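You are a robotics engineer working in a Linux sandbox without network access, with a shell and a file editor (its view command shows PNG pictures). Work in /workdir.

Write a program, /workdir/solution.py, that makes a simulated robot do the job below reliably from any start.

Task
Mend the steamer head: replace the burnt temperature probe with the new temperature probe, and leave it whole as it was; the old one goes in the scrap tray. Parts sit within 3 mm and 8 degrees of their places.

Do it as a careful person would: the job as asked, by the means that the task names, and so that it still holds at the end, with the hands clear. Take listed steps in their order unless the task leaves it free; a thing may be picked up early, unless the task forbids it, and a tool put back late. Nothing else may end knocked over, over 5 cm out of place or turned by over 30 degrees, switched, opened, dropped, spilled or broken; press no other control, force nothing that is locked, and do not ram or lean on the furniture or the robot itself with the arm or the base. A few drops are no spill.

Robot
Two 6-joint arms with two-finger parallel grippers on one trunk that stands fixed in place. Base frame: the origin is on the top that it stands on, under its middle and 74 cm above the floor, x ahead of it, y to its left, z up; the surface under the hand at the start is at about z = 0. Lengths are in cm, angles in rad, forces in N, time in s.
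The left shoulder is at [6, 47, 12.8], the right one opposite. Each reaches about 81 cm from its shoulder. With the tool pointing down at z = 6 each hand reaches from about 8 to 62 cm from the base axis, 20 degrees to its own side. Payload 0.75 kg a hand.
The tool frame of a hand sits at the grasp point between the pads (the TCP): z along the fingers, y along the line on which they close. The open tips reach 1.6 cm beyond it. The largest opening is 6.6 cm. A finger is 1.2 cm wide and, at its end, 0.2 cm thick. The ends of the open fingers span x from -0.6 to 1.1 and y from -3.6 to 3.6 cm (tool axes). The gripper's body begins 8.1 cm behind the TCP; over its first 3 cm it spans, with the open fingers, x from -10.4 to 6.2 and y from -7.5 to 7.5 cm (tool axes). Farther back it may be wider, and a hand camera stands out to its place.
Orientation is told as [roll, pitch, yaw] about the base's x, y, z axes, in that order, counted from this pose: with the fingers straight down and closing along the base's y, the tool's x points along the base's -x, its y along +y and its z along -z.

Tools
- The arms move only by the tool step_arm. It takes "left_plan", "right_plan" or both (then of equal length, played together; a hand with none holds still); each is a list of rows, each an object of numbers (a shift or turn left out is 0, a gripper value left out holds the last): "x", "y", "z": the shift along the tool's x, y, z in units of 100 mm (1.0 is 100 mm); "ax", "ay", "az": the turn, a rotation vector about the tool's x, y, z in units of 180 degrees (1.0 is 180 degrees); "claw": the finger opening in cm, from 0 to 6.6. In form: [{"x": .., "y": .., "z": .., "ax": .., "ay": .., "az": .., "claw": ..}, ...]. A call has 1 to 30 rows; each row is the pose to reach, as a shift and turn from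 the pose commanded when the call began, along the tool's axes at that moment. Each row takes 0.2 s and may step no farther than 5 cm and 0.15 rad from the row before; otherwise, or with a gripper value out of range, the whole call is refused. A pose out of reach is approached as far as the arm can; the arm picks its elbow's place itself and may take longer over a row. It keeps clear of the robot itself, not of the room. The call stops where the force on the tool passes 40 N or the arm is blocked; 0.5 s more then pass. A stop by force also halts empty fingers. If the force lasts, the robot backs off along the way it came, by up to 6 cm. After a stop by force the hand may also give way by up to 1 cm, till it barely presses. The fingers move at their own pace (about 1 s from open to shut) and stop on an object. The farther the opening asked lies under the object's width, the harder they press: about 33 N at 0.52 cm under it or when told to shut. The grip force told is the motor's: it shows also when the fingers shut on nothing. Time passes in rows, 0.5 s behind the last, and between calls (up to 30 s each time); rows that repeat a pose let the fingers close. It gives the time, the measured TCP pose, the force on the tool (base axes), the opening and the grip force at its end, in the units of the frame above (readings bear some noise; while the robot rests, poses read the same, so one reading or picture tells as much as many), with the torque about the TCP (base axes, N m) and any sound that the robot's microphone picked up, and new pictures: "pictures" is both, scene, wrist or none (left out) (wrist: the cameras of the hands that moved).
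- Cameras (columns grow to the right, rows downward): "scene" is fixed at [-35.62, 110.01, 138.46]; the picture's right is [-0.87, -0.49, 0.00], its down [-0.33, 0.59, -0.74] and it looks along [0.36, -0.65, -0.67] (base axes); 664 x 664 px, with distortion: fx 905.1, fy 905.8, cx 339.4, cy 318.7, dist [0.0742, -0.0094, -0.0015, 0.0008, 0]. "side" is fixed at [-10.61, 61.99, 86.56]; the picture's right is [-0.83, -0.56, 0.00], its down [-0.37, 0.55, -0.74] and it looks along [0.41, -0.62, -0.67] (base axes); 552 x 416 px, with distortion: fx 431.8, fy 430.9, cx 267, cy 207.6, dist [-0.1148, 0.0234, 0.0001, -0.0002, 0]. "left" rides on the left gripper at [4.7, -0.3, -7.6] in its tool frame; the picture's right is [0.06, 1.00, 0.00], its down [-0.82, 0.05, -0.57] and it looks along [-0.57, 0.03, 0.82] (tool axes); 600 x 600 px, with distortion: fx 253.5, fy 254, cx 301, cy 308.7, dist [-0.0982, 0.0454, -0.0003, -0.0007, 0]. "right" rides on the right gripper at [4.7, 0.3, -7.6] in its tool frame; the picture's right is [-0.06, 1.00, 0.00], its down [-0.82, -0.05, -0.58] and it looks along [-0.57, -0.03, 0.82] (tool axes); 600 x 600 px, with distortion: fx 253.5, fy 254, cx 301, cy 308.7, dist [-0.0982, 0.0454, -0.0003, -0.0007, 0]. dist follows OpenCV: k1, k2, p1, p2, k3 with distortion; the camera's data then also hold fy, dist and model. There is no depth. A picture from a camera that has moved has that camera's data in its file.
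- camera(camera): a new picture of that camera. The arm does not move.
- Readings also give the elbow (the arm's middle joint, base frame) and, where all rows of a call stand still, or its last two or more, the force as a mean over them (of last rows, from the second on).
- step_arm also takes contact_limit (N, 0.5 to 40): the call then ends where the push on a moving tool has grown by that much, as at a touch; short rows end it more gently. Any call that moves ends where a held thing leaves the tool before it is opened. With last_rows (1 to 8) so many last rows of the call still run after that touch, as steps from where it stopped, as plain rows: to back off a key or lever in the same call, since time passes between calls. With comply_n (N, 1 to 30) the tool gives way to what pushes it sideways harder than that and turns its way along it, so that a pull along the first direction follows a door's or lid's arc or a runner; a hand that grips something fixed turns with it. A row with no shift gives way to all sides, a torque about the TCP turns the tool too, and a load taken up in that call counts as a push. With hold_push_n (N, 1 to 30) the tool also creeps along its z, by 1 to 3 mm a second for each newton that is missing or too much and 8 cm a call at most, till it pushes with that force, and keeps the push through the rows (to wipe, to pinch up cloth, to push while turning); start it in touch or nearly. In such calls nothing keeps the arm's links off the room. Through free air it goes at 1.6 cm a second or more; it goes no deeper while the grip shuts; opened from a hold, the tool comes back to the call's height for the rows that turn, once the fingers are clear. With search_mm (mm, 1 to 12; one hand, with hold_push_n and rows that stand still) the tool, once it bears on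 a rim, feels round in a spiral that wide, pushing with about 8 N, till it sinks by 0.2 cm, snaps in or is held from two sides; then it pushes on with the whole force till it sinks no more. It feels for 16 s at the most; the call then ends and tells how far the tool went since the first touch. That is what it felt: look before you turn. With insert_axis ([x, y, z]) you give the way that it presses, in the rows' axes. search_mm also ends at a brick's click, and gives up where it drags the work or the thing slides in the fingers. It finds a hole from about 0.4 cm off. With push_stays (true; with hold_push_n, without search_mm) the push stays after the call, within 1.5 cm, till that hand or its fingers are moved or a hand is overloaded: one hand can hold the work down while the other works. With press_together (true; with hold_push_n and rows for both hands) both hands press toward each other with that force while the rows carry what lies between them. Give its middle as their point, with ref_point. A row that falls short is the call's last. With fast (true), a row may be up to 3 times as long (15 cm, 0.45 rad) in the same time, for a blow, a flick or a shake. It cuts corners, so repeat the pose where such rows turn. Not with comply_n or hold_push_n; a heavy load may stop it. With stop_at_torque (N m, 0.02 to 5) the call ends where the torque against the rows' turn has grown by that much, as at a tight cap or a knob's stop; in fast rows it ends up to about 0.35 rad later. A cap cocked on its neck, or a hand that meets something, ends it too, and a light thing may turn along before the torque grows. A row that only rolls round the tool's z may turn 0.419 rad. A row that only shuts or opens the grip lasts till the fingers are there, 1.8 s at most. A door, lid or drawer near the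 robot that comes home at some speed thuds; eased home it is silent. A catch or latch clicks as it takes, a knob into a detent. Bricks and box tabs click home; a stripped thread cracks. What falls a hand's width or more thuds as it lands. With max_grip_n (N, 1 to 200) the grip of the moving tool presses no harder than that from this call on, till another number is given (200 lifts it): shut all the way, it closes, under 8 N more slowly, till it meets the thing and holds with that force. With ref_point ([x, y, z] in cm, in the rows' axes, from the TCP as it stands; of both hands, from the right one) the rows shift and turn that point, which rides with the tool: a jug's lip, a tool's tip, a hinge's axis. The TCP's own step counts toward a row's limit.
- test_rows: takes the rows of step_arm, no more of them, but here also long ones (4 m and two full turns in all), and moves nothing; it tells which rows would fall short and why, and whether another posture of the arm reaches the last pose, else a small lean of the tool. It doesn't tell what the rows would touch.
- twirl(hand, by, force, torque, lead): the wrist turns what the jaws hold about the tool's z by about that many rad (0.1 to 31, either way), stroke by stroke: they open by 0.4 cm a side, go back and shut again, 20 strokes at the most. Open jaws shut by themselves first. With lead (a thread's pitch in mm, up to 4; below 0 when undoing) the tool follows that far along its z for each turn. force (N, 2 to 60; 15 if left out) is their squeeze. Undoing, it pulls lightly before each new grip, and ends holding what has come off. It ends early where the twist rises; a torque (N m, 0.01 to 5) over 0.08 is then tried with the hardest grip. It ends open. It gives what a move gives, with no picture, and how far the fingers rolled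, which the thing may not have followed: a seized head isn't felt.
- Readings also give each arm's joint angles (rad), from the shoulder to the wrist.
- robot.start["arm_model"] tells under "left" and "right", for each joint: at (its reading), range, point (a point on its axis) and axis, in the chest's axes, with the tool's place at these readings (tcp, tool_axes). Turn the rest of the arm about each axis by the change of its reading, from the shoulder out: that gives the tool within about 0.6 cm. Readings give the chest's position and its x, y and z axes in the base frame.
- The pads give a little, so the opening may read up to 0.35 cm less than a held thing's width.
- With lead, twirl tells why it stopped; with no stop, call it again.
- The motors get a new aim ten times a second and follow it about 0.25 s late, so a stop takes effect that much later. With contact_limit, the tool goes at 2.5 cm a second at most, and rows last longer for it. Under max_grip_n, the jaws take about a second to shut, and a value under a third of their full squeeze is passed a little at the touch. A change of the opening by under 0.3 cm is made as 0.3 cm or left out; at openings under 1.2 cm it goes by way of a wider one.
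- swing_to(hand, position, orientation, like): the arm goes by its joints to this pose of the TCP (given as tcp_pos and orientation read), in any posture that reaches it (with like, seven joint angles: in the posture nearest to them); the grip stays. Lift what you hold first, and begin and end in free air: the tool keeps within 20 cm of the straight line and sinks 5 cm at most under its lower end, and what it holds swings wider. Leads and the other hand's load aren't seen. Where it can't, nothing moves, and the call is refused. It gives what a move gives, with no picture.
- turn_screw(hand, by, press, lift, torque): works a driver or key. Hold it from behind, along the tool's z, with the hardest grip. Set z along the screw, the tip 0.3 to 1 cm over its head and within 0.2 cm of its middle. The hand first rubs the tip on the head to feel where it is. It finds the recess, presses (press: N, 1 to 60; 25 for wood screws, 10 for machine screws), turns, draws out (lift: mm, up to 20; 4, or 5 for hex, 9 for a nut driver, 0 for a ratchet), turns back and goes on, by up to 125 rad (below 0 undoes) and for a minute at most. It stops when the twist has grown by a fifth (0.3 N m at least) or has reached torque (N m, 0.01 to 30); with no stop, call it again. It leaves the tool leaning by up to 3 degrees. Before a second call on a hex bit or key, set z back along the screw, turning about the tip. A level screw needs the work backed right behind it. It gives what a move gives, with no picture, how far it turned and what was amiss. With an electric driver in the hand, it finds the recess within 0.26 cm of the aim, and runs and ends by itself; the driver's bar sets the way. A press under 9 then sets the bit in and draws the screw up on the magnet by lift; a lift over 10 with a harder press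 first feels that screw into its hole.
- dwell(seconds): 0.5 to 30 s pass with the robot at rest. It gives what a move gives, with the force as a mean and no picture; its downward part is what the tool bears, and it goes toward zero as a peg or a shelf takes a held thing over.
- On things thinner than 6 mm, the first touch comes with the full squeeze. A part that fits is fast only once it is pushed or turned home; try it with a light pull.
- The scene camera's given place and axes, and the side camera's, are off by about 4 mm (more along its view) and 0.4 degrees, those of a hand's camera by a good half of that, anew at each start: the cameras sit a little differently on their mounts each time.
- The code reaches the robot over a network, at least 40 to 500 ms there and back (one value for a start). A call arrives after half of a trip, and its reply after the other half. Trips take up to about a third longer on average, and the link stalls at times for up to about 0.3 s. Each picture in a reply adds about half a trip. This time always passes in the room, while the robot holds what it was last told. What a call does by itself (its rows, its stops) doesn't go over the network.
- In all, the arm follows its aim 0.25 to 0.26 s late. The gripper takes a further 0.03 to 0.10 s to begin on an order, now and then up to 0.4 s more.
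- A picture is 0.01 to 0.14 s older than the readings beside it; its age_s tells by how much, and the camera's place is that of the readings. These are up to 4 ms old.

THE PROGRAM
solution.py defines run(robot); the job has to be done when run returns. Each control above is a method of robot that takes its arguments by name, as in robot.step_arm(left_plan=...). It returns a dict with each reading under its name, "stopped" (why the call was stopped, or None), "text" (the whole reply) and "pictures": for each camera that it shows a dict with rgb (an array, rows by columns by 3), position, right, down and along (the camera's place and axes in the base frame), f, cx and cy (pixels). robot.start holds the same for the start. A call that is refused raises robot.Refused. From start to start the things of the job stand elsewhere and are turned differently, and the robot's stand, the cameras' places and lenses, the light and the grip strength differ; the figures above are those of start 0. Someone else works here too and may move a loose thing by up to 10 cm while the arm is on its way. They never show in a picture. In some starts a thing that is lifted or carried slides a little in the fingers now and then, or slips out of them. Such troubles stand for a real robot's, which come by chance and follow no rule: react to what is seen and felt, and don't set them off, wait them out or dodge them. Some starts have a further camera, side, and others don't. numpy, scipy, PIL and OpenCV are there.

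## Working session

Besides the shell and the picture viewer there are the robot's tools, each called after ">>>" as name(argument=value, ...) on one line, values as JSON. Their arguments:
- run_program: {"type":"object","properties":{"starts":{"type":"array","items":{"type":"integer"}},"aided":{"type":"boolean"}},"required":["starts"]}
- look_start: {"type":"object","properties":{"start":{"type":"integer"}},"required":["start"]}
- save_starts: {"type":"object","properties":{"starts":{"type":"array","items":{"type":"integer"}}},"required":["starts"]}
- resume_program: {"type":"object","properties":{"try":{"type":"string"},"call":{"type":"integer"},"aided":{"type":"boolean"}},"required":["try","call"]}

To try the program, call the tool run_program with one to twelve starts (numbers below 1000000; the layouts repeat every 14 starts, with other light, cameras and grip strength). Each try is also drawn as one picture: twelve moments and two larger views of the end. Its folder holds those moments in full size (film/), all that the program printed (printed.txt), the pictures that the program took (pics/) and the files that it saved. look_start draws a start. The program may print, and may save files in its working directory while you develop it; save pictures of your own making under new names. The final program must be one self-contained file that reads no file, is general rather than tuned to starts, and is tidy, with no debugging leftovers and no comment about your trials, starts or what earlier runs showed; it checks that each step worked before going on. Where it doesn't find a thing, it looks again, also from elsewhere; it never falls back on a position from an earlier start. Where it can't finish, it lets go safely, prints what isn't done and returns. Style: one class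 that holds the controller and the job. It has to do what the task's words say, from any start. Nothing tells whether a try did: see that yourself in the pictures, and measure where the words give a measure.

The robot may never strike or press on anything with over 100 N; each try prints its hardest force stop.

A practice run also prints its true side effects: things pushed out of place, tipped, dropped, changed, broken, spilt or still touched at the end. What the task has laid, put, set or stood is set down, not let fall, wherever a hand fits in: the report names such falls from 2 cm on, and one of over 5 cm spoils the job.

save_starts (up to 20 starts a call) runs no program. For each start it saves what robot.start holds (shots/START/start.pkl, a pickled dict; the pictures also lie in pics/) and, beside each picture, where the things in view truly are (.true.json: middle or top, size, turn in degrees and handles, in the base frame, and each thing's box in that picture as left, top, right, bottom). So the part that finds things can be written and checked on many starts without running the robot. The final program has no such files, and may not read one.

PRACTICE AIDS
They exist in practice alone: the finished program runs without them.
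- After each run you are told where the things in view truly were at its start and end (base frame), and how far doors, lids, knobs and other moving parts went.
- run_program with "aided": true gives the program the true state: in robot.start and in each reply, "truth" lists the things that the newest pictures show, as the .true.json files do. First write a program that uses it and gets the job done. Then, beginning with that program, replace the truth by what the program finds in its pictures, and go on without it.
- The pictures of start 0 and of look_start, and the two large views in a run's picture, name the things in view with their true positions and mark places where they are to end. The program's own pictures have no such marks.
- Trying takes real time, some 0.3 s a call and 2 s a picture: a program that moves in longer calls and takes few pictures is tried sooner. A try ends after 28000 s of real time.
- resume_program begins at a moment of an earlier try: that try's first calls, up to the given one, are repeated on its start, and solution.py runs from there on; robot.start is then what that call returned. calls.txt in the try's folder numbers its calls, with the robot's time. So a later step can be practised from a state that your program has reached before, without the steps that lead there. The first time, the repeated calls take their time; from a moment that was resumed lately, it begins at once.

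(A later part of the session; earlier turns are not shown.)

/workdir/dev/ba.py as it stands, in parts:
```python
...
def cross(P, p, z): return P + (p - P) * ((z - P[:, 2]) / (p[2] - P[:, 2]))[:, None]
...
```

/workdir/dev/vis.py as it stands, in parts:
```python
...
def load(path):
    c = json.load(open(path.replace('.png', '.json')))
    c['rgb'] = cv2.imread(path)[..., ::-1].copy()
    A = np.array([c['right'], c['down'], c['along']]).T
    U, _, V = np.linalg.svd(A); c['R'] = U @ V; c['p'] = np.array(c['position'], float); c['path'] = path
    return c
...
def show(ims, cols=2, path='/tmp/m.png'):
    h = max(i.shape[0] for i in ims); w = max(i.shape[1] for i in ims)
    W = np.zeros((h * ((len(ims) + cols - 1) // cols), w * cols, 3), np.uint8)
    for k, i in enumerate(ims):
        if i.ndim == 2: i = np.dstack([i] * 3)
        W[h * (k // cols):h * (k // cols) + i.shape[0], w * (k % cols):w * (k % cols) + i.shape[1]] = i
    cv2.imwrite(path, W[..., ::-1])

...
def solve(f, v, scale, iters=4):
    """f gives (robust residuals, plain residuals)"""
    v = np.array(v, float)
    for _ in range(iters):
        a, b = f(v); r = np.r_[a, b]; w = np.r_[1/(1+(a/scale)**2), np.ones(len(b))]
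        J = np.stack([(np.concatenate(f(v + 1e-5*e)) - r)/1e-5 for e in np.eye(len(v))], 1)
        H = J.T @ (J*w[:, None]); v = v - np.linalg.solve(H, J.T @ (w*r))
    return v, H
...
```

```bash
mkdir -p /workdir/src && cd /workdir/src && cat > a_geo.py <<'E'
"""Mend the steamer head: cover off, contact cap off, burnt probe into the scrap tray,
new probe in, cap on, cover on. The right hand does it all, guided by its camera.

Lengths are in cm and angles in rad. Poses are 4x4 matrices. Things are found by laying
the edges of their known shapes over the pictures.
"""
from types import SimpleNamespace

import cv2
import numpy as np

X, Y, Z = np.eye(3)
inv, norm = np.linalg.inv, np.linalg.norm


# ---------------------------------------------------------------- poses

def frame(position=(0, 0, 0), turn=(0, 0, 0)):
    pose = np.eye(4)
    pose[:3, :3] = cv2.Rodrigues(np.array(turn, float))[0]
    pose[:3, 3] = position
    return pose


def axes_frame(position, x, z):
    """The pose with its z axis along z and its x axis as near to x as can be."""
    z = unit(z)
    y = unit(np.cross(z, x))
    pose = frame(position)
    pose[:3, :3] = np.column_stack([np.cross(y, z), y, z])
    return pose


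def unit(vectors):
    return vectors / np.maximum(norm(vectors, axis=-1, keepdims=True), 1e-9)


def carry(pose, points):
    return np.asarray(points, float) @ pose[:3, :3].T + pose[:3, 3]


def gap(goal, pose):
    """The shift and the turn, in base axes, that take pose to goal."""
    turn = goal[:3, :3] @ pose[:3, :3].T
    sine = (turn - turn.T)[[2, 0, 1], [1, 2, 0]] / 2
    angle = np.arctan2(norm(sine), (np.trace(turn) - 1) / 2)
    return np.r_[goal[:3, 3] - pose[:3, 3], unit(sine) * angle]


def nudged(pose, change):
    moved = frame(turn=change[3:]) @ pose
    moved[:3, 3] = pose[:3, 3] + change[:3]
    return moved


def raised(pose, by):
    return frame(by * Z) @ pose


def hand_pose(position, yaw, lean=0.):
    """Fingers down. A positive lean brings the camera over them, a negative one beside."""
    return frame(position, yaw * Z) @ frame(turn=(np.pi + lean) * Y)


def heading(pose):
    return np.arctan2(-pose[0, 1], pose[1, 1])


def tilt(pose):
    return np.arccos(np.clip(pose[2, 2], -1, 1))


E
cat > b_shapes.py <<'E'
# ---------------------------------------------------------------- shapes
# An edge mark is four vectors: its point, its tangent, the outward direction, and the
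# colour weights whose sum falls on the way out (all zero: any change of colour).

LIGHT, RED, BRASS, WHITE, ANY = np.array(
    [(.33, .33, .33), (1, -1, 0), (.3, .7, -1), (0, .4, .6), (0, 0, 0)])


def marks(points, tangents, outward, colour):
    return np.stack(np.broadcast_arrays(points, tangents, outward, colour), 1).astype(float)


def outline(circles, z, colour, spacing=.3):
    """Marks round the convex hull of circles (x, y, r), listed counter-clockwise."""
    circles = np.array(circles, float)
    steps = np.roll(circles, -1, 0) - circles
    lengths = np.maximum(np.hypot(*steps.T[:2]), 1e-9)
    normals = np.arctan2(steps[:, 1], steps[:, 0]) - np.arccos(-steps[:, 2] / lengths)
    found = []
    for i, circle in enumerate(circles):
        span = (normals[i] - normals[i - 1]) % (2 * np.pi) or 2 * np.pi
        found += [(*circle, normals[i - 1] + span * t) for t in spread(span * circle[2] / spacing)]
        found += [(*circle + t * steps[i], normals[i]) for t in spread(lengths[i] / spacing)]
    x, y, r, angle = np.transpose(found)
    outward = np.c_[np.cos(angle), np.sin(angle), 0 * angle]
    points = np.c_[x, y, z + 0 * x] + r[:, None] * outward
    return marks(points, np.cross(Z, outward), outward, colour)


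def spread(count):
    count = round(count)
    return (np.arange(count) + .5) / max(count, 1)


def box(x0, x1, y0, y1, r=0.):
    return [(x1 - r, y0 + r, r), (x1 - r, y1 - r, r), (x0 + r, y1 - r, r), (x0 + r, y0 + r, r)]


def dee(half_width, back, corner, nose, nose_radius):
    side, y = half_width - corner, back + corner
    return [(side, y, corner), (0, nose - nose_radius, nose_radius), (-side, y, corner)]


def beyond(border, points):
    """How far the points lie outside a level, convex outline."""
    return (points @ border[:, 2].T - (border[:, 0] * border[:, 2]).sum(1)).max(1)


def sight(edge, eye, z):
    """Where the lines of sight to the marks pass the height z."""
    points = edge[:, 0]
    return points + (eye - points) * ((z - points[:, 2]) / (eye[2] - points[:, 2]))[:, None]


def far_side(edge, eye):
    return edge[((eye - edge[:, 0]) * edge[:, 2]).sum(1) < 0]


# The head's frame is on the table under the probe's bore, with y towards the nose.
# The cover's frame is the head's when the cover is home.
RIM_Z, TOP_Z, HANDLE_Z, FLOOR_Z, BORE_Z = 4.91, 7.32, 8.66, 1.3, 3.37
MAT = outline(box(-8.4, 8.4, -12.39, 13.36), .3, RED, .6)
RIM_IN = outline(dee(5.98, -8.8, 1.6, 9.4, 5.22), RIM_Z, -LIGHT, .6)
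RIM_OUT = outline(dee(6.31, -9.13, 1.92, 9.72, 5.54), RIM_Z, WHITE, .6)
PLATE_PARTS = [outline([(0, 0, 2.275)], 1.47, BRASS)] + [
    outline([(0, 0, 1.22), (x, y, .69)], 1.47, BRASS)
    for x, y in ((-2.96, -4.35), (1.19, -3.96), (-2.37, 4.16))]
PLATE = np.concatenate([
    part[np.all([beyond(other, part[:, 0]) > .15 for other in PLATE_PARTS if other is not part], 0)]
    for part in PLATE_PARTS])
TERMINAL = outline(box(-1.28, 1.28, 7, 8.52), 2.94, LIGHT)
COVER_TOP = outline(dee(6.67, -9.49, 2.3, 10.09, 5.92), TOP_Z, ANY, .6)
HANDLE = outline(box(-.78, .78, -2.7, 2.78, .2), HANDLE_Z, RED)
VENTS = np.concatenate([outline(box(-2.18, 2.18, y - .108, y + .108), TOP_Z, -LIGHT, .4)
                        for y in -7.614 + .593 * np.arange(6)])

# Turned parts: (radius, height) from the foot up.
CAP = np.array([(0, 0), (1.5, 0), (1.5, .9), (1.1, 1.5), (1.1, 3.85), (.95, 4), (0, 4)])
PROBE = np.array([(0, 0), (.3, 0), (.3, 1.9), (.6, 2), (.6, 4.1), (.35, 4.3), (.35, 4.7), (0, 4.7)])
RING = (3.5, 3.7)

# The finger on the +y side, measured from half the opening: lines of its outline.
FINGER = np.array([
    [(.5, -.01, 1.406), (.072, -.004, 1.42), (0, -1, 0)],
    [(.891, .209, 1.47), (1.319, 1.099, -.628), (0, 0, 1)],
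    [(-.204, .035, 1.064), (-1.334, .351, -2), (0, -1, 0)]])


def mat_edges(eye, z):
    clear = beyond(COVER_TOP, sight(MAT, eye, z)) > .3
    x, y = MAT[:, 0, :2].T
    bare = ~((y < -12) & (x > -2.5)) & ~((y > 13) & (abs(x) < 2.5))
    return MAT[clear & bare & (beyond(COVER_TOP, sight(MAT, eye, 3)) > .3)]


def cover_edges(eye):
    vents = VENTS[beyond(HANDLE, sight(VENTS, eye, HANDLE_Z)) > .2]
    return np.concatenate([far_side(COVER_TOP, eye), far_side(HANDLE, eye), vents])


def closed_head_edges(eye):
    return np.concatenate([mat_edges(eye, TOP_Z), cover_edges(eye)])


def open_head_edges(eye):
    inner = np.concatenate([PLATE, far_side(TERMINAL, eye)])
    seen = beyond(RIM_IN, sight(inner, eye, RIM_Z)) < -.2
    for z, radius in ((2.6, 1.7), (3.4, 1.7), (5, 1.3), (6.6, 1.3)):
        seen &= norm(sight(inner, eye, z)[:, :2], axis=1) > radius
    return np.concatenate([mat_edges(eye, RIM_Z), RIM_IN, far_side(RIM_OUT, eye), inner[seen]])


def finger_edges(opening):
    return np.concatenate([
        marks((a + np.outer(spread(count), b - a) + opening / 2 * Y) * side, (b - a) * side,
              out * side, -LIGHT)
        for (a, b, out), count in zip(FINGER, (6, 12, 14)) for side in (X + Y + Z, X - Y + Z)])


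def silhouette(profile, eye, colour):
    """Marks on the outer contour of a turned part, as seen from eye."""
    radius, z = profile.T
    distance, bearing = np.hypot(*eye[:2]), np.arctan2(eye[1], eye[0])
    steps = np.diff(profile, axis=0)
    faces = unit(steps[:, ::-1] * [1, -1])
    found = []
    for start, step, (sideways, upward) in zip(profile, steps, faces):
        cosine = (start[0] * sideways - (eye[2] - start[1]) * upward) / (distance * sideways + 1e-9)
        for angle in bearing + np.arccos(cosine) * np.array([1, -1]) if abs(cosine) < 1 else ():
            out = np.array([np.cos(angle), np.sin(angle), 0])
            found += [((start[0] + t * step[0]) * out + (start[1] + t * step[1]) * Z,
                       step[0] * out + step[1] * Z, sideways * out + upward * Z, colour)
                      for t in spread(norm(step) / .2)]
    found = [np.reshape(found, (-1, 4, 3))]
    for i in range(1, len(profile) - 1):
        ring = outline([(0, 0, radius[i])], z[i], colour, .18)
        below, above = (face[0] * ring[:, 2] + face[1] * Z for face in faces[i - 1:i + 1])
        facing = [((eye - ring[:, 0]) * side).sum(1) for side in (below, above)]
        ring[:, 2] = below + above
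        found.append(ring[facing[0] * facing[1] < 0])
    found = np.concatenate(found)
    line = found[:, :1] + unit(eye - found[:, :1]) * np.linspace(-5, 5, 51)[:, None]
    inside = norm(line[..., :2], axis=2) < np.interp(line[..., 2], z[1:-1], radius[1:-1], 0, 0) - .03
    return found[~inside.any(1)]


def cap_edges(eye):
    return silhouette(CAP, eye, -LIGHT)


def burnt_probe_edges(eye):
    return silhouette(PROBE, eye, -LIGHT)


def new_probe_edges(eye):
    found = [silhouette(PROBE, eye, ANY)]
    for z, out in zip(RING, (-Z, Z)):
        ring = outline([(0, 0, .6)], z, RED, .12)
        ring = ring[(unit(eye - ring[:, 0]) * ring[:, 2]).sum(1) > .15]
        ring[:, 2] = out
        found.append(ring)
    return np.concatenate(found)


E
cat > c_pics.py <<'E'
# ---------------------------------------------------------------- pictures

def project(view, points, pose=np.eye(4)):
    """Pixels of points given in the frame pose."""
    local = carry(inv(view.camera) @ pose, points)
    x, y = np.moveaxis(local[..., :2] / np.maximum(local[..., 2:], 1e-3), -1, 0)
    k1, k2, p1, p2, k3 = view.distortion
    r = x * x + y * y
    gain = 1 + r * (k1 + r * (k2 + r * k3))
    bent = np.stack([x * gain + 2 * p1 * x * y + p2 * (r + 2 * x * x),
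                     y * gain + 2 * p2 * x * y + p1 * (r + 2 * y * y)], -1)
    return bent * view.lens.diagonal()[:2] + view.lens[:2, 2]


def on_level(view, pixels, z):
    """The points at the height z that the pixels show."""
    flat = cv2.undistortPoints(np.reshape(pixels, (-1, 1, 2)).astype(float), view.lens,
                               view.distortion)[:, 0]
    rays = np.c_[flat, np.ones(len(flat))] @ view.camera[:3, :3].T
    eye = view.camera[:3, 3]
    return eye + rays * ((z - eye[2]) / np.minimum(rays[:, 2], -1e-3))[:, None]


def sample(image, pixels):
    pixels = np.clip(pixels, -9999, 9999).astype(np.float32)
    return cv2.remap(image, pixels[..., 0], pixels[..., 1], cv2.INTER_LINEAR)


def find_edges(view, edge, pose, reach):
    """Search across each visible mark for its edge: gives the marks' points, their normals
    in the picture, the pixels found, and whether an edge was there at all."""
    pixels = project(view, edge[:, 0], pose)
    seen = sample(view.free, pixels[None])[0] > 250
    edge, pixels = edge[seen], pixels[seen]
    if not len(edge):
        return edge[:, 0], pixels, pixels, seen[seen]
    along = unit(project(view, edge[:, 0] + .01 * edge[:, 1], pose) - pixels)
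    normals = along[:, ::-1] * [1, -1]
    outward = project(view, edge[:, 0] + .01 * edge[:, 2], pose) - pixels
    normals *= np.sign((outward * normals).sum(1))[:, None]
    steps = np.arange(-reach - 1.5, reach + 1.6, .5)
    line = pixels[:, None] + steps[:, None] * normals[:, None]
    colours = np.mean([sample(view.image, line + side * along[:, None]) for side in (-1.5, 0, 1.5)], 0)
    change, steps = colours[:, :-4] - colours[:, 4:], steps[2:-2]
    fall = np.where(edge[:, 3].any(1)[:, None], (change * edge[:, None, 3]).sum(2),
                    norm(change, axis=2) / 1.7)
    peaks = (fall[:, 1:-1] >= fall[:, :-2]) & (fall[:, 1:-1] > fall[:, 2:]) & (fall[:, 1:-1] > 3)
    best = np.argmax(peaks * fall[:, 1:-1] * np.exp(-(steps[1:-1] / reach) ** 2), 1)
    index = np.arange(len(edge))
    a, b, c = (fall[index, best + k] for k in range(3))
    offsets = steps[best + 1] + .25 * np.clip((a - c) / np.minimum(a - 2 * b + c, -1e-6), -1, 1)
    return edge[:, 0], normals, pixels + offsets[:, None] * normals, peaks[index, best]


def fit(views, shape, guess, doubt, reaches, pivot=None):
    """Refine the pose of a shape in the views. doubt is how far the guess may be off along
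    and about the axes of pivot (the guess itself if none). Also gives the share of the
    visible marks that then lie on an edge, and their number."""
    pivot = guess if pivot is None else pivot
    local, doubt, change = inv(pivot) @ guess, np.array(doubt, float), np.zeros(6)

    def posed(change):
        return pivot @ frame(change[:3], change[3:]) @ local

    def misses(change):
        pose = posed(change)
        return np.concatenate([((project(view, points, pose) - pixels) * normals).sum(1)
                               for view, (points, normals, pixels, _) in zip(views, found)])

    for reach in reaches:
        pose = posed(change)
        found = [find_edges(view, shape((inv(pose) @ view.camera)[:3, 3]), pose, reach)
                 for view in views]
        real = np.concatenate([item[3] for item in found])
        slope = np.column_stack([misses(change + step) - misses(change)
                                 for step in np.eye(6) * 1e-4]) * 1e4
        for _ in range(4):
            miss = misses(change)
            weighted = slope.T * real / (1 + (miss / (reach / 5)) ** 2)
            change -= np.linalg.solve(weighted @ slope + np.diag(doubt ** -2),
                                      weighted @ miss + change / doubt ** 2)
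    hits = np.sum(real & (abs(misses(change)) < .8))
    return SimpleNamespace(pose=posed(change), share=hits / max(len(real), 1), hits=hits)


def make_view(picture, opening):
    """A picture with its lens, and a mask of what the fingers leave free."""
    rgb = np.asarray(picture['rgb'])
    rows, columns = np.indices(rgb.shape[:2])
    down, across = rows - picture['cy'], columns - picture['cx']
    free = np.hypot(down, across) < 350
    free[:8] = free[-8:] = free[:, :8] = free[:, -8:] = False
    slot = 12 * opening - 6 + np.maximum(down + 24, 0) * (.03 + .06 * opening)
    free &= (abs(across - 5 - .06 * down) < slot) | (down < -68 + .2 * (abs(across) - 12 * opening))
    return SimpleNamespace(
        image=cv2.GaussianBlur(rgb.astype(np.float32), (0, 0), .7),
        free=free.astype(np.uint8) * 255, opening=opening,
        lens=np.array([[picture['f'], 0, picture['cx']], [0, picture['fy'], picture['cy']], Z]),
        distortion=np.array(picture['dist'], float),
        camera=axes_frame(picture['position'], picture['right'], np.array(picture['along'])))


E
cd /workdir/dev && cat > off.py <<'E'
import sys, pickle, glob, json, os
exec(''.join(open(f).read() for f in sorted(glob.glob('/workdir/src/[abc]_*.py'))))
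from vis import show
np.set_printoptions(precision=2, suppress=True, linewidth=200)
def rpy(p, o): return frame(p, o[2]*Z) @ frame(turn=o[1]*Y) @ frame(turn=o[0]*X) @ frame(turn=np.pi*Y)
def old(run):
    log = pickle.load(open(f'/workdir/runs/{run}/log.pkl', 'rb')); fs = sorted(glob.glob(f'/workdir/runs/{run}/pics/*right.png'))
    L = [(t, r) for t, r, _ in log if 'right' in r.get('pictures', {})]; out = []
    for f, (t, r) in zip(fs[-len(L):], L):
        v = make_view(r['pictures']['right'], r['right_opening']); v.tag = t; v.path = f; v.truth = r.get('truth'); v.tool = rpy(r['right_tcp_pos'], r['right_orientation']); out.append(v)
    return out
def draw(v, shape, pose, k=3, half=65, g=.6, centre=None, mask=False):
    e = shape((inv(pose) @ v.camera)[:3, 3]); uv = project(v, e[:, 0], pose); seen = sample(v.free, uv[None])[0] > 250
    c = np.round(np.median(uv, 0)) if centre is None else np.array(centre); im = v.image.clip(0, 255).copy()
    if mask: im[v.free == 0, 2] = 120
    im = cv2.getRectSubPix(im.astype(np.uint8), (2*half, 2*half), (c[0]-.5, c[1]-.5)); im = cv2.resize(im, None, fx=k, fy=k, interpolation=cv2.INTER_CUBIC); im = (255*(im/255.)**g).astype(np.uint8)
    for u, s in zip(uv, seen):
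        if abs(u).max() < 3000: cv2.circle(im, tuple(int(a) for a in ((u - c + half + .5)*k - .5)*16), 16, (0, 255, 0) if s else (255, 0, 255), -1, cv2.LINE_AA, 4)
    return im
HEAD = frame((31.6, -21, 0))
def fix(v, shape, reaches=(16, 10, 6, 4, 2.5, 2.5)):
    r = fit([v], shape, HEAD, [1]*3 + [.05]*3, reaches, v.camera); v.camera = HEAD @ inv(r.pose) @ v.camera; return r
E
cat > t1.py <<'E'
from off import *
import time
ims=[]; V=[]
for s in (2,3,4,5):
    L=old(f'006_start{s}')
    for i in (0,5,13,14,15,17,23,24):
        t=time.time(); r=fix(L[i], closed_head_edges if i<10 else open_head_edges); print(s,i,L[i].tag,'%.2f'%r.share,r.hits,'%.2fs'%(time.time()-t))
    V.append(L)
pickle.dump([[L[i] for i in (13,14,15,17,23,24)] for L in V],open('/tmp/capviews.pkl','wb'))
L=V[0]
show([draw(L[5],closed_head_edges,HEAD,.75,300,1,(300,300),True),draw(L[13],open_head_edges,HEAD,.75,300,1,(300,300),True),draw(L[17],open_head_edges,HEAD,.75,300,1,(300,300),True)]+[draw(L[i],cap_edges,HEAD@frame((0,0,2.6)),3.4) for i in (13,14,15)],3)
E
python3 t1.py
```

```text
2 0 above 0.60 190 0.02s
2 5 above90 0.64 152 0.01s
2 13 look 0.93 284 0.02s
2 14 look 0.80 155 0.01s
2 15 above 0.90 172 0.01s
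2 17 grip 0.91 129 0.01s
2 23 look 0.88 238 0.01s
2 24 look 0.29 55 0.01s
3 0 above 0.73 229 0.02s
3 5 above90 0.76 169 0.01s
3 13 look 0.92 286 0.02s
3 14 look 0.92 181 0.01s
3 15 above 0.33 67 0.01s
3 17 grip 0.39 53 0.01s
3 23 look 0.84 239 0.02s
3 24 look 0.28 51 0.01s
4 0 above 0.72 234 0.02s
4 5 above90 0.61 147 0.01s
4 13 look 0.92 281 0.02s
4 14 look 0.97 176 0.01s
4 15 above 0.89 163 0.01s
4 17 grip 0.92 126 0.01s
4 23 look 0.44 116 0.01s
4 24 look 0.41 75 0.01s
5 0 above 0.73 232 0.02s
5 5 above90 0.78 185 0.01s
5 13 look 0.93 285 0.02s
5 14 look 0.91 171 0.01s
5 15 above 0.89 168 0.01s
5 17 grip 0.90 120 0.01s
5 23 look 0.87 237 0.01s
5 24 look 0.50 85 0.01s
```

View /tmp/m.png

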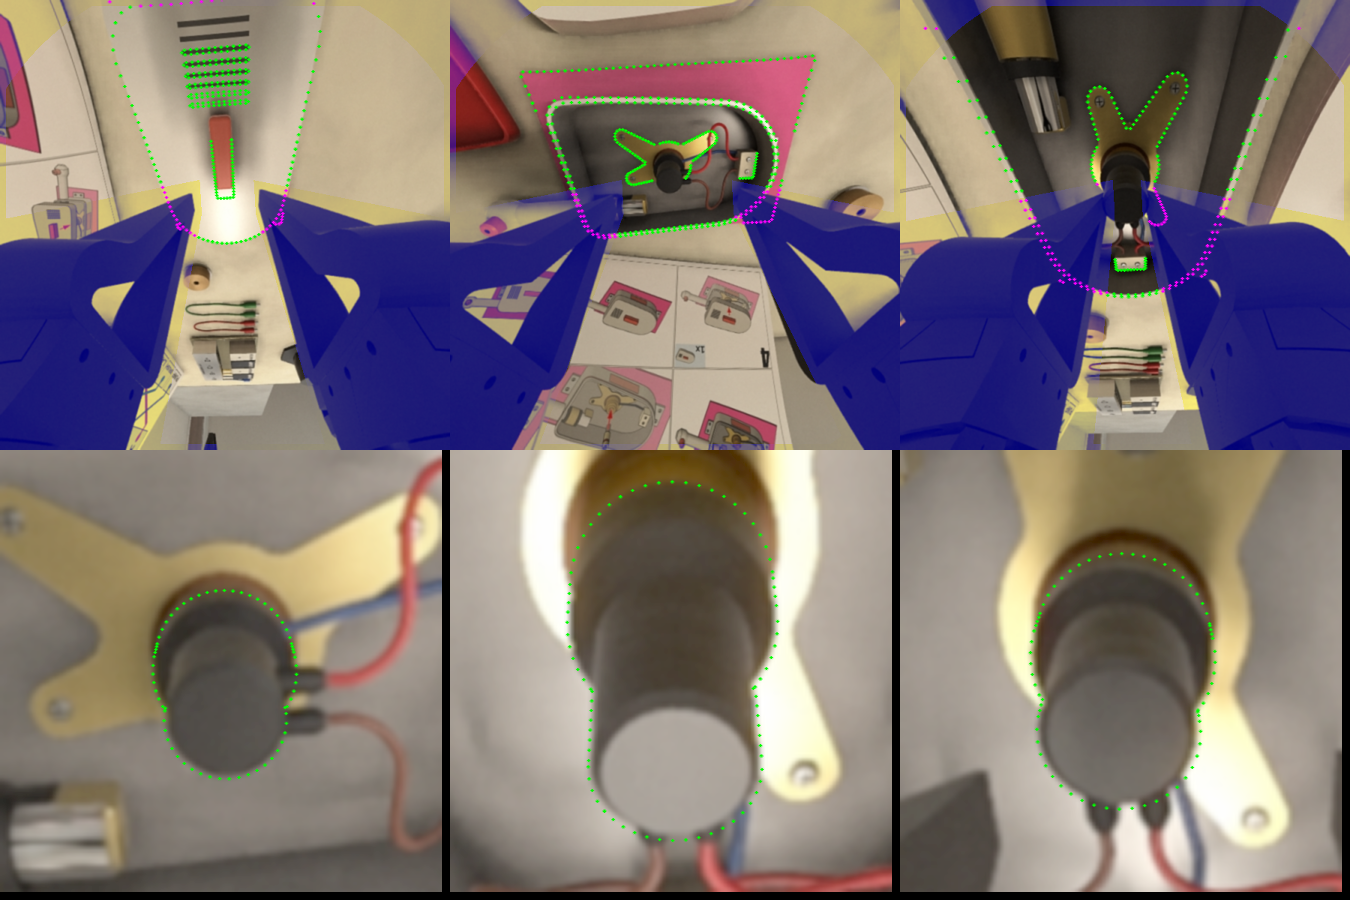

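```bash
cd /workdir/src && python3 - <<'E'
import re
s=open('b_shapes.py').read()
s=s.replace('''def far_side(edge, eye):
    return edge[((eye - edge[:, 0]) * edge[:, 2]).sum(1) < 0]
''','''def far_side(edge, eye):
    return edge[((eye - edge[:, 0]) * edge[:, 2]).sum(1) < 0]


def near_side(edge, eye):
    return edge[((eye - edge[:, 0]) * edge[:, 2]).sum(1) > 0]
''')
s=s.replace('''HANDLE = outline(box(-.78, .78, -2.7, 2.78, .2), HANDLE_Z, RED)
''','''HANDLE, HANDLE_FOOT = (outline(box(-.78, .78, -2.7, 2.78, .2), z, RED, .15)
                       for z in (HANDLE_Z, TOP_Z))
''')
s=s.replace("far_side(HANDLE, eye), vents])","far_side(HANDLE, eye),\n                           near_side(HANDLE_FOOT, eye), vents])")
open('b_shapes.py','w').write(s)
s=open('c_pics.py').read()
a=s.index('def fit('); b=s.index('def make_view')
s=s[:a]+'''def fit(views, shape, guess, doubt, reach, pivot=None, tries=1):
    """Refine the pose of a shape in the views. doubt is how far the guess may be off along
    and about the axes of pivot (the guess itself if none), reach how many pixels to search.
    Also gives how many of the visible marks then lie on an edge, and their share."""
    pivot = guess if pivot is None else pivot
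    local, doubt = inv(pivot) @ guess, np.repeat(doubt, 6 // len(doubt))

    def posed(change):
        return pivot @ frame(change[:3], change[3:]) @ local

    def misses(change, found):
        pose = posed(change)
        return np.concatenate([((project(view, points, pose) - pixels) * normals).sum(1)
                               for view, (points, normals, pixels, _) in zip(views, found)])

    def refine(change):
        for width in np.geomspace(reach, 2.5, 5):
            pose = posed(change)
            found = [find_edges(view, shape((inv(pose) @ view.camera)[:3, 3]), pose, width)
                     for view in views]
            real, miss = np.concatenate([item[3] for item in found]), misses(change, found)
            slope = np.column_stack([misses(change + step, found) - miss
                                     for step in np.eye(6) * 1e-4]) * 1e4
            for _ in range(3):
                weighted = slope.T * real / (1 + (miss / (width / 5)) ** 2)
                change = change - np.linalg.solve(weighted @ slope + np.diag(doubt ** -2),
                                                  weighted @ miss + change / doubt ** 2)
                miss = misses(change, found)
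        hits = np.sum(real * np.exp(-miss ** 2))
        return SimpleNamespace(pose=posed(change), hits=hits, share=hits / max(len(real), 1))

    starts = np.random.default_rng(0).normal(size=(tries, 6)) * doubt * .7
    starts[0] = 0
    return max(map(refine, starts), key=lambda result: result.hits * result.share)


'''+s[b:]
open('c_pics.py','w').write(s)
E
cd ../dev && python3 - <<'E'
s=open('off.py').read()
s=s[:s.index('def fix(')]+'''def fix(v, shape, reach=16, tries=25):
    r = fit([v], shape, HEAD, (.6,.035), reach, v.camera, tries); r = fit([v], shape, r.pose, (.6,.035), 3, v.camera); v.camera = HEAD @ inv(r.pose) @ v.camera; return r
'''
open('off.py','w').write(s)
E
sed -i 's/^L=V\[0\]/L=V[0]/' t1.py; python3 t1.py | awk '{printf "%s | ", $0} NR%4==0 {print ""}'
cat > t2.py <<'E'
import off
from off import *
from scipy.optimize import minimize
G=pickle.load(open('/tmp/capviews.pkl','rb'))
L=old('004_start1'); looks=[v for v in L if v.tag=='look']
print([round(fix(v,open_head_edges).share,2) for v in looks])
groups=[(g[:3],HEAD@frame((0,0,2.6))) for g in G]
def cap(p): return np.array([(0,0),(p[0],0),(p[1],p[2]),(p[3],p[4]),(p[5],p[6]),(p[7],p[8]),(0,p[8])])
sh=lambda p:(lambda e: silhouette(cap(p),e,-LIGHT))
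p=np.array([1.5,1.5,.9,1.1,1.5,1.1,3.85,.95,4.])
guess={0:(0,4,1.9),1:(-3.6,-2.3,1.4),2:(0,4,1.9),3:(-3.4,3.9,1.8)}
for k,views in enumerate([g[4:] for g in G]+[looks]):
    t=[x for x in views[0].truth if 'cap' in x['name']][0]; c=np.array(t['centre']); d=unit(c-[31.6,-14,c[2]]); a=np.radians(t['tilt']); z=np.cos(a)*Z+np.sin(a)*d
    r=fit(views,sh(p),axes_frame(c-2*z,X,z),(.3,.3,.3,.1,.1,.001),8,tries=10); print(t['centre'],t['tilt'],carry(r.pose,2*Z),np.degrees(tilt(r.pose)),r.pose[:3,2],r.share); groups.append((views,r.pose))
def cost(p):
    c=0;n=0
    for views,T in groups:
        for v in views:
            P,N,U,ok=find_edges(v,sh(p)((inv(T)@v.camera)[:3,3]),T,3); m=((project(v,P,T)-U)*N).sum(1); c+=np.sum(ok*np.exp(-m**2)); n+=len(m)
    return -c/n
for it in range(3):
    for step in (.08,.03,.012):
        for i in range(len(p)):
            best=cost(p)
            for s in (1,-1):
                while True:
                    q=p.copy(); q[i]+=s*step; c=cost(q)
                    if c<best-1e-4 and np.all(np.diff(cap(q)[1:-1,1])>0): p,best=q,c
                    else: break
    groups=[(v,fit(v,sh(p),T,(.1,.1,.001 if k<4 else .1,.03,.03,.001),3).pose) for k,(v,T) in enumerate(groups)]
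    print(p,cost(p))
for v,T in groups: print(T[:3,3],carry(T,2*Z),np.degrees(tilt(T)))
show([draw(v,sh(p),groups[k][1],2.6) for k in (4,5,6,7) for v in groups[k][0]]+[draw(v,sh(p),groups[8][1],2.6) for v in looks[:4]],4)
pickle.dump(groups,open('/tmp/capgroups.pkl','wb'))
E
python3 t2.py
```

```text
2 0 above 0.86 323.87816549252307 0.33s | 2 5 above90 0.76 218.92063292691 0.28s | 2 13 look 0.91 277.8977978660819 0.29s | 2 14 look 0.80 153.55387513149503 0.24s | 
2 15 above 0.86 164.30882441775958 0.24s | 2 17 grip 0.88 124.09630222399016 0.21s | 2 23 look 0.86 232.02191492376028 0.28s | 2 24 look 0.80 150.35416803066184 0.24s | 
3 0 above 0.85 318.65702394130193 0.32s | 3 5 above90 0.92 265.1134920868823 0.28s | 3 13 look 0.90 277.69902698830003 0.28s | 3 14 look 0.87 169.88366625636894 0.23s | 
3 15 above 0.83 162.0339983256689 0.24s | 3 17 grip 0.86 120.80278157507553 0.20s | 3 23 look 0.82 233.44388330888137 0.29s | 3 24 look 0.69 132.440837387606 0.24s | 
4 0 above 0.86 338.11302474405034 0.34s | 4 5 above90 0.73 209.3266161939 0.28s | 4 13 look 0.90 274.9913125020337 0.30s | 4 14 look 0.90 163.0571300465 0.24s | 
4 15 above 0.87 159.93944410175243 0.25s | 4 17 grip 0.89 122.34033076895389 0.21s | 4 23 look 0.86 223.81935293241565 0.29s | 4 24 look 0.78 139.61327390435088 0.24s | 
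5 0 above 0.86 329.6507134410208 0.34s | 5 5 above90 0.93 265.21367351707994 0.27s | 5 13 look 0.91 277.4850704112471 0.28s | 5 14 look 0.88 164.57972643749451 0.22s | 
5 15 above 0.86 163.48025941503937 0.23s | 5 17 grip 0.87 115.7659163396809 0.19s | 5 23 look 0.86 234.00979307236574 0.26s | 5 24 look 0.77 129.2618941856935 0.22s | 
[np.float64(0.87), np.float64(0.83), np.float64(0.81), np.float64(0.85), np.float64(0.81), np.float64(0.81), np.float64(0.84), np.float64(0.87)]
[31.2, -18.1, 3.8] 23 [ 31.17 -18.36   3.68] 21.772246151406662 [-0.07 -0.36  0.93] 0.511012822986204
[28.0, -23.3, 3.4] 5 [ 28.02 -23.54   3.21] 4.0455455067867465 [-0.01 -0.07  1.  ] 0.4659738151335276
[31.7, -18.2, 3.8] 26 [ 31.7  -18.42   3.7 ] 23.987896684915874 [-0.06 -0.4   0.91] 0.4736913677523991
[27.8, -17.6, 3.7] 18 [ 27.7  -17.7    3.57] 17.2030300826282 [-0.21 -0.21  0.96] 0.6242173692809241
[31.7, -17.7, 3.8] 23 [ 31.67 -17.88   3.62] 21.93889945760251 [ 0.01 -0.37  0.93] 0.5439360190246296
[1.48 1.49 0.85 1.02 1.46 1.09 3.81 0.96 3.99] -0.5721591056726809
[1.48 1.48 0.87 1.03 1.46 1.09 3.81 0.96 3.98] -0.5782009572038698
[1.48 1.48 0.87 1.02 1.3  1.09 3.81 0.93 3.98] -0.5825214962427653
[ 31.61 -20.99   2.6 ] [ 31.6 -21.    4.6] 0.23869608868552888
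[ 31.61 -21.01   2.6 ] [ 31.6 -21.    4.6] 0.257333408893614
[ 31.61 -21.     2.6 ] [ 31.6 -21.    4.6] 0.23177236802048795
[ 31.6  -21.01   2.6 ] [ 31.6 -21.    4.6] 0.2904559985068568
[ 31.27 -17.61   1.87] [ 31.17 -18.36   3.72] 22.372850631974945
[ 28.01 -23.39   1.27] [ 28.   -23.54   3.27] 4.113966864575669
[ 31.8  -17.6    1.92] [ 31.7  -18.44   3.73] 24.892951181590504
[ 28.11 -17.27   1.76] [ 27.69 -17.71   3.66] 17.725561915638796
[ 31.65 -17.12   1.83] [ 31.68 -17.89   3.68] 22.76856143530048
```

View /tmp/m.png

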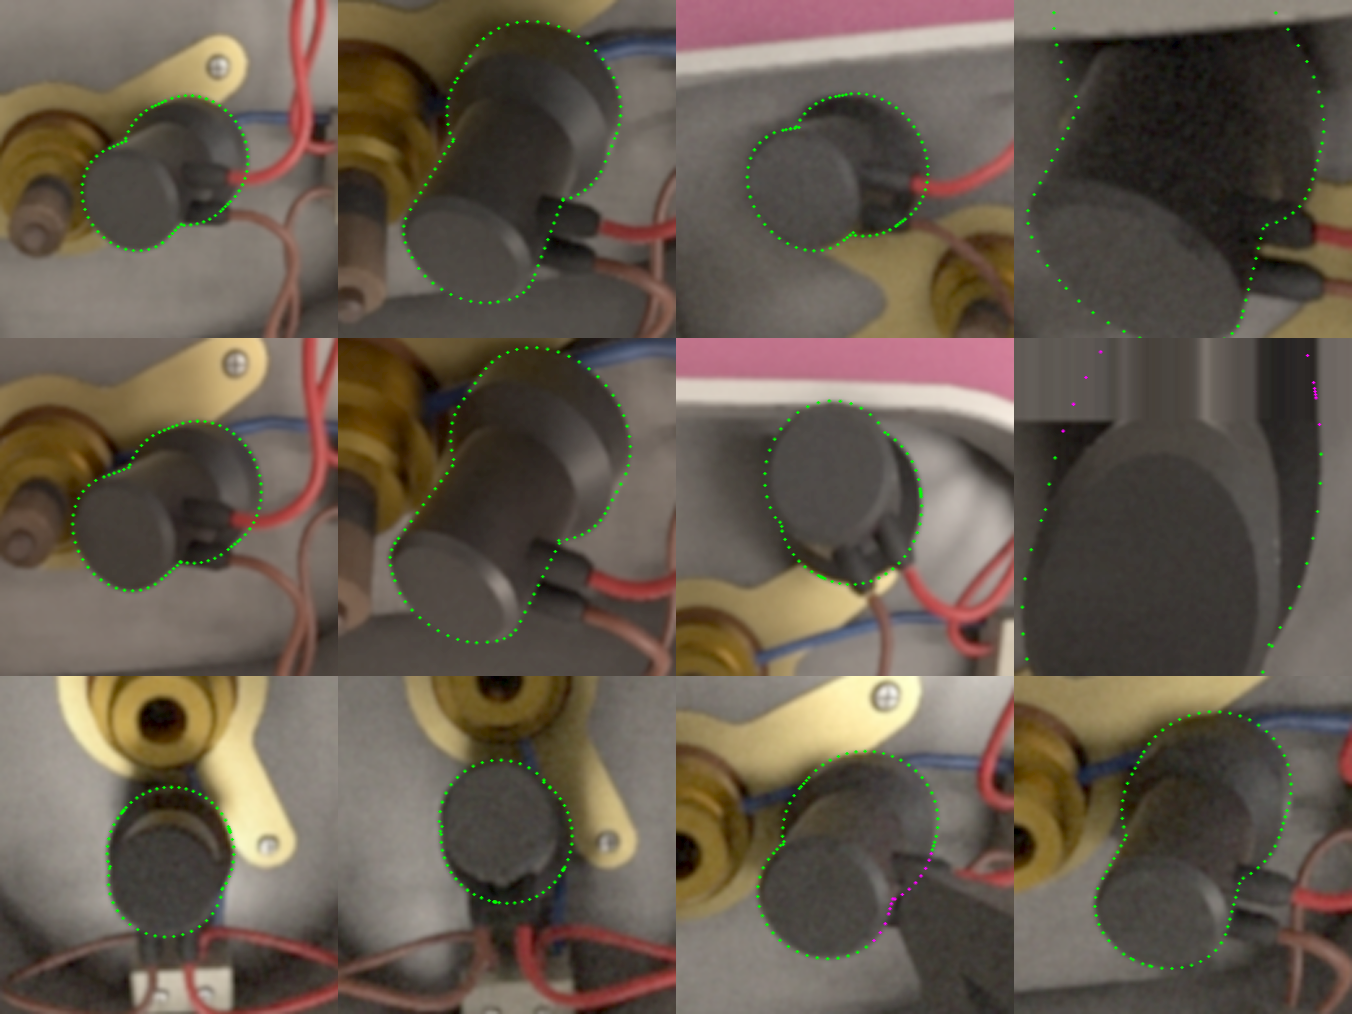

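```bash
cd /workdir/src && sed -i 's/^CAP = .*/CAP = np.array([(0, 0), (1.48, 0), (1.48, .87), (1.08, 1.35), (1.08, 3.82), (.94, 3.99), (0, 3.99)])/' b_shapes.py && python3 - <<'E'
s=open('a_geo.py').read()
s=s.replace('''def hand_pose(position, yaw, lean=0.):
    """Fingers down. A positive lean brings the camera over them, a negative one beside."""
    return frame(position, yaw * Z) @ frame(turn=(np.pi + lean) * Y)
''','''def hand_pose(tips, yaw=np.pi / 2, lean=0.):
    """The TCP pose that has the finger tips there, pointing down. A positive lean brings
    the camera over the tips, a negative one lowers it beside them."""
    return frame(tips, yaw * Z) @ frame(turn=(np.pi + lean) * Y) @ frame(-TIPS)
''')
s=s.replace("inv, norm = np.linalg.inv, np.linalg.norm\n","inv, norm = np.linalg.inv, np.linalg.norm\nTIPS = np.array([.3, 0, 1.6])  # between the finger tips, in the tool frame\n")
open('a_geo.py','w').write(s)
E
cat > d_arm.py <<'E'
# ---------------------------------------------------------------- the robot and its job

class ProbeSwap:
    JOINTS = [0, 1, 3, 4, 5, 6]

    def __init__(self, robot):
        self.robot = robot
        self.model = robot.start['arm_model']['right']
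        self.chest = frame(robot.start['chest position'])
        self.chest[:3, :3] = np.transpose(robot.start['chest axes'])
        self.heard = ''
        self.take_reading(robot.start)
        self.aim = self.joints                  # the joint angles last commanded
        self.bias = np.zeros(6)                 # true minus read joint angles
        self.sag = np.radians([-.1, -.3, -.1, .3, -.1, -.1])    # aim minus reading at rest ...
        self.play = np.radians([.18, .5, .4, .22, .35, .17])    # ... give or take the friction
        self.way = np.zeros(6)                  # the way each joint last turned
        self.mount = inv(self.tcp) @ make_view(robot.start['pictures']['right'], 0).camera
        self.head = None

    # ---- the arm

    def kinematics(self, joints):
        """The TCP pose at these joint angles, and the Jacobian."""
        model, pose, points, axes = self.model, self.chest, [], []
        for index, angle in zip(self.JOINTS, joints):
            point, axis = np.array(model['point'][index]), unit(np.array(model['axis'][index]))
            points.append(carry(pose, point))
            axes.append(pose[:3, :3] @ axis)
            pose = pose @ frame(point, axis * (angle - model['at'][index])) @ frame(-point)
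        tool_axes = np.array(model['tool_axes'])
        pose = pose @ axes_frame(model['tcp'], tool_axes[0], tool_axes[2])
        return pose, np.c_[np.cross(axes, pose[:3, 3] - points), axes].T

    def joints_for(self, goal, joints):
        for _ in range(12):
            pose, jacobian = self.kinematics(joints)
            step = np.linalg.solve(jacobian, gap(goal, pose))
            joints = joints + step / max(1, norm(step) / .5)
            if norm(step) < 1e-4:
                break
        return joints

    @property
    def tcp(self):
        return self.kinematics(self.joints + self.bias)[0]

    def take_reading(self, reply):
        roll, pitch, yaw = reply['right_orientation']
        pose = (frame(reply['right_tcp_pos'], yaw * Z) @ frame(turn=pitch * Y)
                @ frame(turn=roll * X) @ frame(turn=np.pi * Y))
        self.joints = self.joints_for(pose, np.array(reply['right_joint angles'])[self.JOINTS])
        self.opening = reply['right_opening']
        self.heard += str(reply.get('heard') or '')
        self.reply = reply

    def send(self, aims, claw=None, **options):
        """Play rows of joint aims; false if the call was stopped."""
        for first in range(0, len(aims), 30):
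            origin, rows = inv(self.kinematics(self.aim)[0]), []
            for self.aim in aims[first:first + 30]:
                change = gap(origin @ self.kinematics(self.aim)[0], np.eye(4))
                values = np.r_[change[:3] / 10, change[3:] / np.pi].tolist()
                rows.append(dict(zip(('x', 'y', 'z', 'ax', 'ay', 'az'), values)))
                if claw is not None:
                    rows[-1]['claw'] = claw
            self.take_reading(self.robot.step_arm(right_plan=rows, **options))
            if self.reply['stopped']:
                self.aim = self.joints + self.sag
                return False
        return True

    def move(self, goal, step=3., claw=None, free=True):
        """Go straight to a true pose, taking up the play of each joint as it turns back."""
        start, joints = self.tcp, self.joints + self.bias
        change = gap(goal, start)
        count = int(max(norm(change[:3]) / step, norm(change[3:]) / .1)) + 1
        aims, reached, run = [self.aim], joints, np.zeros(6)
        for part in np.r_[np.arange(1, count) / count, 1 - .3 / count, 1]:
            joints = self.joints_for(nudged(start, part * change), joints)
            turning = abs(joints - reached) > .0006
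            way = np.where(turning, np.sign(joints - reached), self.way)
            run = run * (way == self.way) + turning * abs(joints - reached)
            self.way, reached = way, np.where(turning, joints, reached)
            aims.append(np.where(turning, joints - self.bias + self.sag + self.play * way, aims[-1]))
        done = self.send(aims[1:] + aims[-1:], claw)
        if done and free:
            short = (run > 0) * np.clip(reached - self.bias - self.joints, -.015, .015)
            self.sag = self.sag + .5 * short
            self.play = np.clip(self.play + .12 * short * self.way, .001, .015)
        return done

    def settle(self, goal, step=3., claw=None, tolerance=.06, point=TIPS):
        """Move, then correct till the point (in the tool frame) is where goal has it."""
        for _ in range(6):
            if not self.move(goal, step, claw):
                return False
            if (norm(carry(goal, point) - carry(self.tcp, point)) < tolerance
                    and norm(gap(goal, self.tcp)[3:]) < .015):
                break
        return True

    def fingers(self, opening, force=200):
        return self.send([self.aim] * 3, opening, max_grip_n=force)

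    # ---- the camera

    def look(self):
        reply = self.robot.camera(camera='right')
        self.take_reading(reply)
        view = make_view(reply['pictures']['right'], self.opening)
        view.tcp = self.tcp
        view.camera = view.tcp @ self.mount
        return view

    def calibrate_camera(self):
        """Find where the camera truly sits on the hand, from the outline of the fingers."""
        views = []
        for opening in (1.5, 4, 6.6):
            self.fingers(opening)
            view = self.look()
            view.free[:], view.camera = 255, self.mount
            views.append(view)
        found = fit(views, lambda view, eye: finger_edges(view.opening), np.eye(4),
                    (.2, .2, .5, .004, .004, .004), 14, self.mount, 8)
        self.mount = inv(found.pose) @ self.mount
        return found

    def fix_arm(self, view, shape, doubt=(.3, .02)):
        """Correct the joint readings by where the head truly shows in the view."""
        found = fit([view], shape, self.head, doubt, 10, view.camera, 16)
        found = fit([view], shape, found.pose, doubt, 3, view.camera)
        if found.share > .5 and found.hits > 60:
            view.camera = self.head @ inv(found.pose) @ view.camera
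            view.tcp = view.camera @ inv(self.mount)
            self.bias = self.joints_for(view.tcp, self.joints + self.bias) - self.joints
        return found

E
python3 - <<'E'
import re
s=open('/workdir/src/b_shapes.py').read()
# shapes take (view, eye): the view carries the finger opening
open('/workdir/src/b_shapes.py','w').write(s)
s=open('/workdir/src/d_arm.py').read()
s=s.replace('''            view.free[:], view.camera = 255, self.mount
            views.append(view)
        found = fit(views, lambda view, eye: finger_edges(view.opening), np.eye(4),
                    (.2, .2, .5, .004, .004, .004), 14, self.mount, 8)
''','''            view.free[:], view.camera = 255, self.mount
            view.shape = lambda eye, opening=self.opening: finger_edges(opening)
            views.append(view)
        found = fit(views, None, np.eye(4), (.2, .2, .5, .004, .004, .004), 14, self.mount, 8)
''')
open('/workdir/src/d_arm.py','w').write(s)
s=open('/workdir/src/c_pics.py').read()
s=s.replace("find_edges(view, shape((inv(pose) @ view.camera)[:3, 3]), pose, width)\n                     for view in views]","find_edges(view, (shape or view.shape)((inv(pose) @ view.camera)[:3, 3]),\n                                pose, width) for view in views]")
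open('/workdir/src/c_pics.py','w').write(s)
E
cat > ../dev/tail.py <<'E'


# ======== dev only
import pickle
np.set_printoptions(precision=2, suppress=True, linewidth=220)
def plog(*a):
    with open('log.txt', 'a') as f: print(*a, file=f)
class Dev(ProbeSwap):
    views = []; truth = {}; ncall = 0; verbose = True
    def take_reading(s, reply):
        super().take_reading(reply); Dev.ncall += 1
        for t in reply.get('truth') or []: s.truth[t['name']] = dict(t, at=Dev.ncall - 1)
        if reply.get('heard') or reply.get('stopped'): plog('   !! call', Dev.ncall - 1, 'heard', reply.get('heard'), 'stopped', reply.get('stopped'))
    def move(s, goal, *a, **k):
        r = super().move(goal, *a, **k)
        if s.verbose:
            e = gap(s.tcp @ frame(TIPS), goal @ frame(TIPS))
            plog('%3d mv' % (Dev.ncall - 1), carry(goal, TIPS), 'err', e[:3], np.degrees(e[3:]).round(1), 'F', s.reply.get('right_mean force', s.reply['right_wrist_force']), 'op', s.opening)
        return r
    def look(s):
        v = super().look(); v.n = Dev.ncall - 1; v.truth = s.reply.get('truth'); s.views.append(v); return v
    def fix_arm(s, view, *a, **k):
        t = s.tcp; r = super().fix_arm(view, *a, **k); e = gap(s.tcp @ frame(TIPS), t @ frame(TIPS))
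        plog('%3d fix' % view.n, 'share %.2f hits %d' % (r.share, r.hits), 'jump', e[:3], np.degrees(e[3:]).round(1), 'bias', np.degrees(s.bias).round(1)); return r
    def thing(s, name): return [t for n, t in s.truth.items() if name in n][0]
    def tr(s, *names):
        for n, t in s.truth.items():
            if any(k in n for k in names): plog('        true@%d' % t['at'], n, t.get('centre'), 'tilt', t.get('tilt'), 'yaw', t.get('yaw'), t.get('foot_top_z'))
    def save(s):
        out = []
        for v in s.views:
            d = {k: x for k, x in vars(v).items() if k not in ('image', 'free', 'shape')}; out.append(d)
        pickle.dump(dict(views=out, head=s.head, mount=s.mount), open('views.pkl', 'wb'))
E
cat > ../dev/y1.py <<'E'
def run(robot):
    s = Dev(robot); s.head = frame((31.6, -21, 0))
    s.move(hand_pose((31.6, -20.7, 20), 0)); m = s.mount
    r = s.calibrate_camera(); plog('cal', r.share, gap(s.mount, m))
    s.fix_arm(s.look(), closed_head_edges, (.6, .035)); s.fix_arm(s.look(), closed_head_edges)
    s.move(hand_pose((31.6, -20.7, 16))); s.fix_arm(s.look(), closed_head_edges)
    s.settle(hand_pose((31.6, -20.7, 12))); s.fix_arm(s.look(), closed_head_edges)
    for d in ((.3, 0, 0), (0, .3, 0), (-.2, -.2, 0), (0, 0, -.5), (0, 0, -1), (0, 0, -1.5), (0, 0, -1)):
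        plog('--', d); s.settle(hand_pose(np.add((31.6, -20.7, 12), d)))
    s.fingers(0)
    s.settle(hand_pose((31.6, -17, 8)))
    for z in (7.7, 7.4, 7.1, 6.8, 6.5, 6.2, 5.9, 5.6, 5.3, 5, 6, 7, 8):
        s.move(hand_pose((31.6, -17, z)), free=False); plog('       aim-read', np.degrees(s.aim - s.joints), 'T', s.reply['right_torque'])
    J = s.kinematics(s.joints)[1]; plog(J); plog('sag', np.degrees(s.sag), 'play', np.degrees(s.play))
    s.move(hand_pose((31.6, -17, 14)), claw=6.6); s.look(); p = np.array(s.thing('new')['centre']); p[2] = 0
    for d, yaw, lean in (((0, 0, 10), 1.57, 0), ((0, 0, 6), 1.57, 0), ((0, 2, 6), 1.57, -.5), ((2, 0, 6), 0, -.5), ((4, 0, 6), 0, -.8), ((0, 0, 6), 0, 0)):
        s.move(hand_pose(p + d, yaw, lean)); s.look()
    s.save()
E
cat > ../mk.sh <<'E'
#!/bin/bash
cd /workdir; if [ -z "$1" ]; then cat src/[a-z]_*.py > solution.py; else cat src/[a-z]_*.py dev/tail.py dev/$1.py > solution.py; fi; python3 -m py_compile solution.py
E
chmod +x ../mk.sh; ../mk.sh y1; python3 -c "
import pickle;d=pickle.load(open('/workdir/shots/2/start.pkl','rb'));print(d.keys(),d['chest axes'])"
```

```text
dict_keys(['stopped', 'text', 'time', 'left_tcp_pos', 'left_orientation', 'left_wrist_force', 'left_torque', 'left_opening', 'left_finger_force', 'left_joint angles', 'left_elbow', 'right_tcp_pos', 'right_orientation', 'right_wrist_force', 'right_torque', 'right_opening', 'right_finger_force', 'right_joint angles', 'right_elbow', 'chest position', 'chest axes', 'pictures', 'arm_model']) [[1.0, 0.0004, 0.0], [-0.0004, 1.0, 0.0], [0.0, 0.0, 1.0]]
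```

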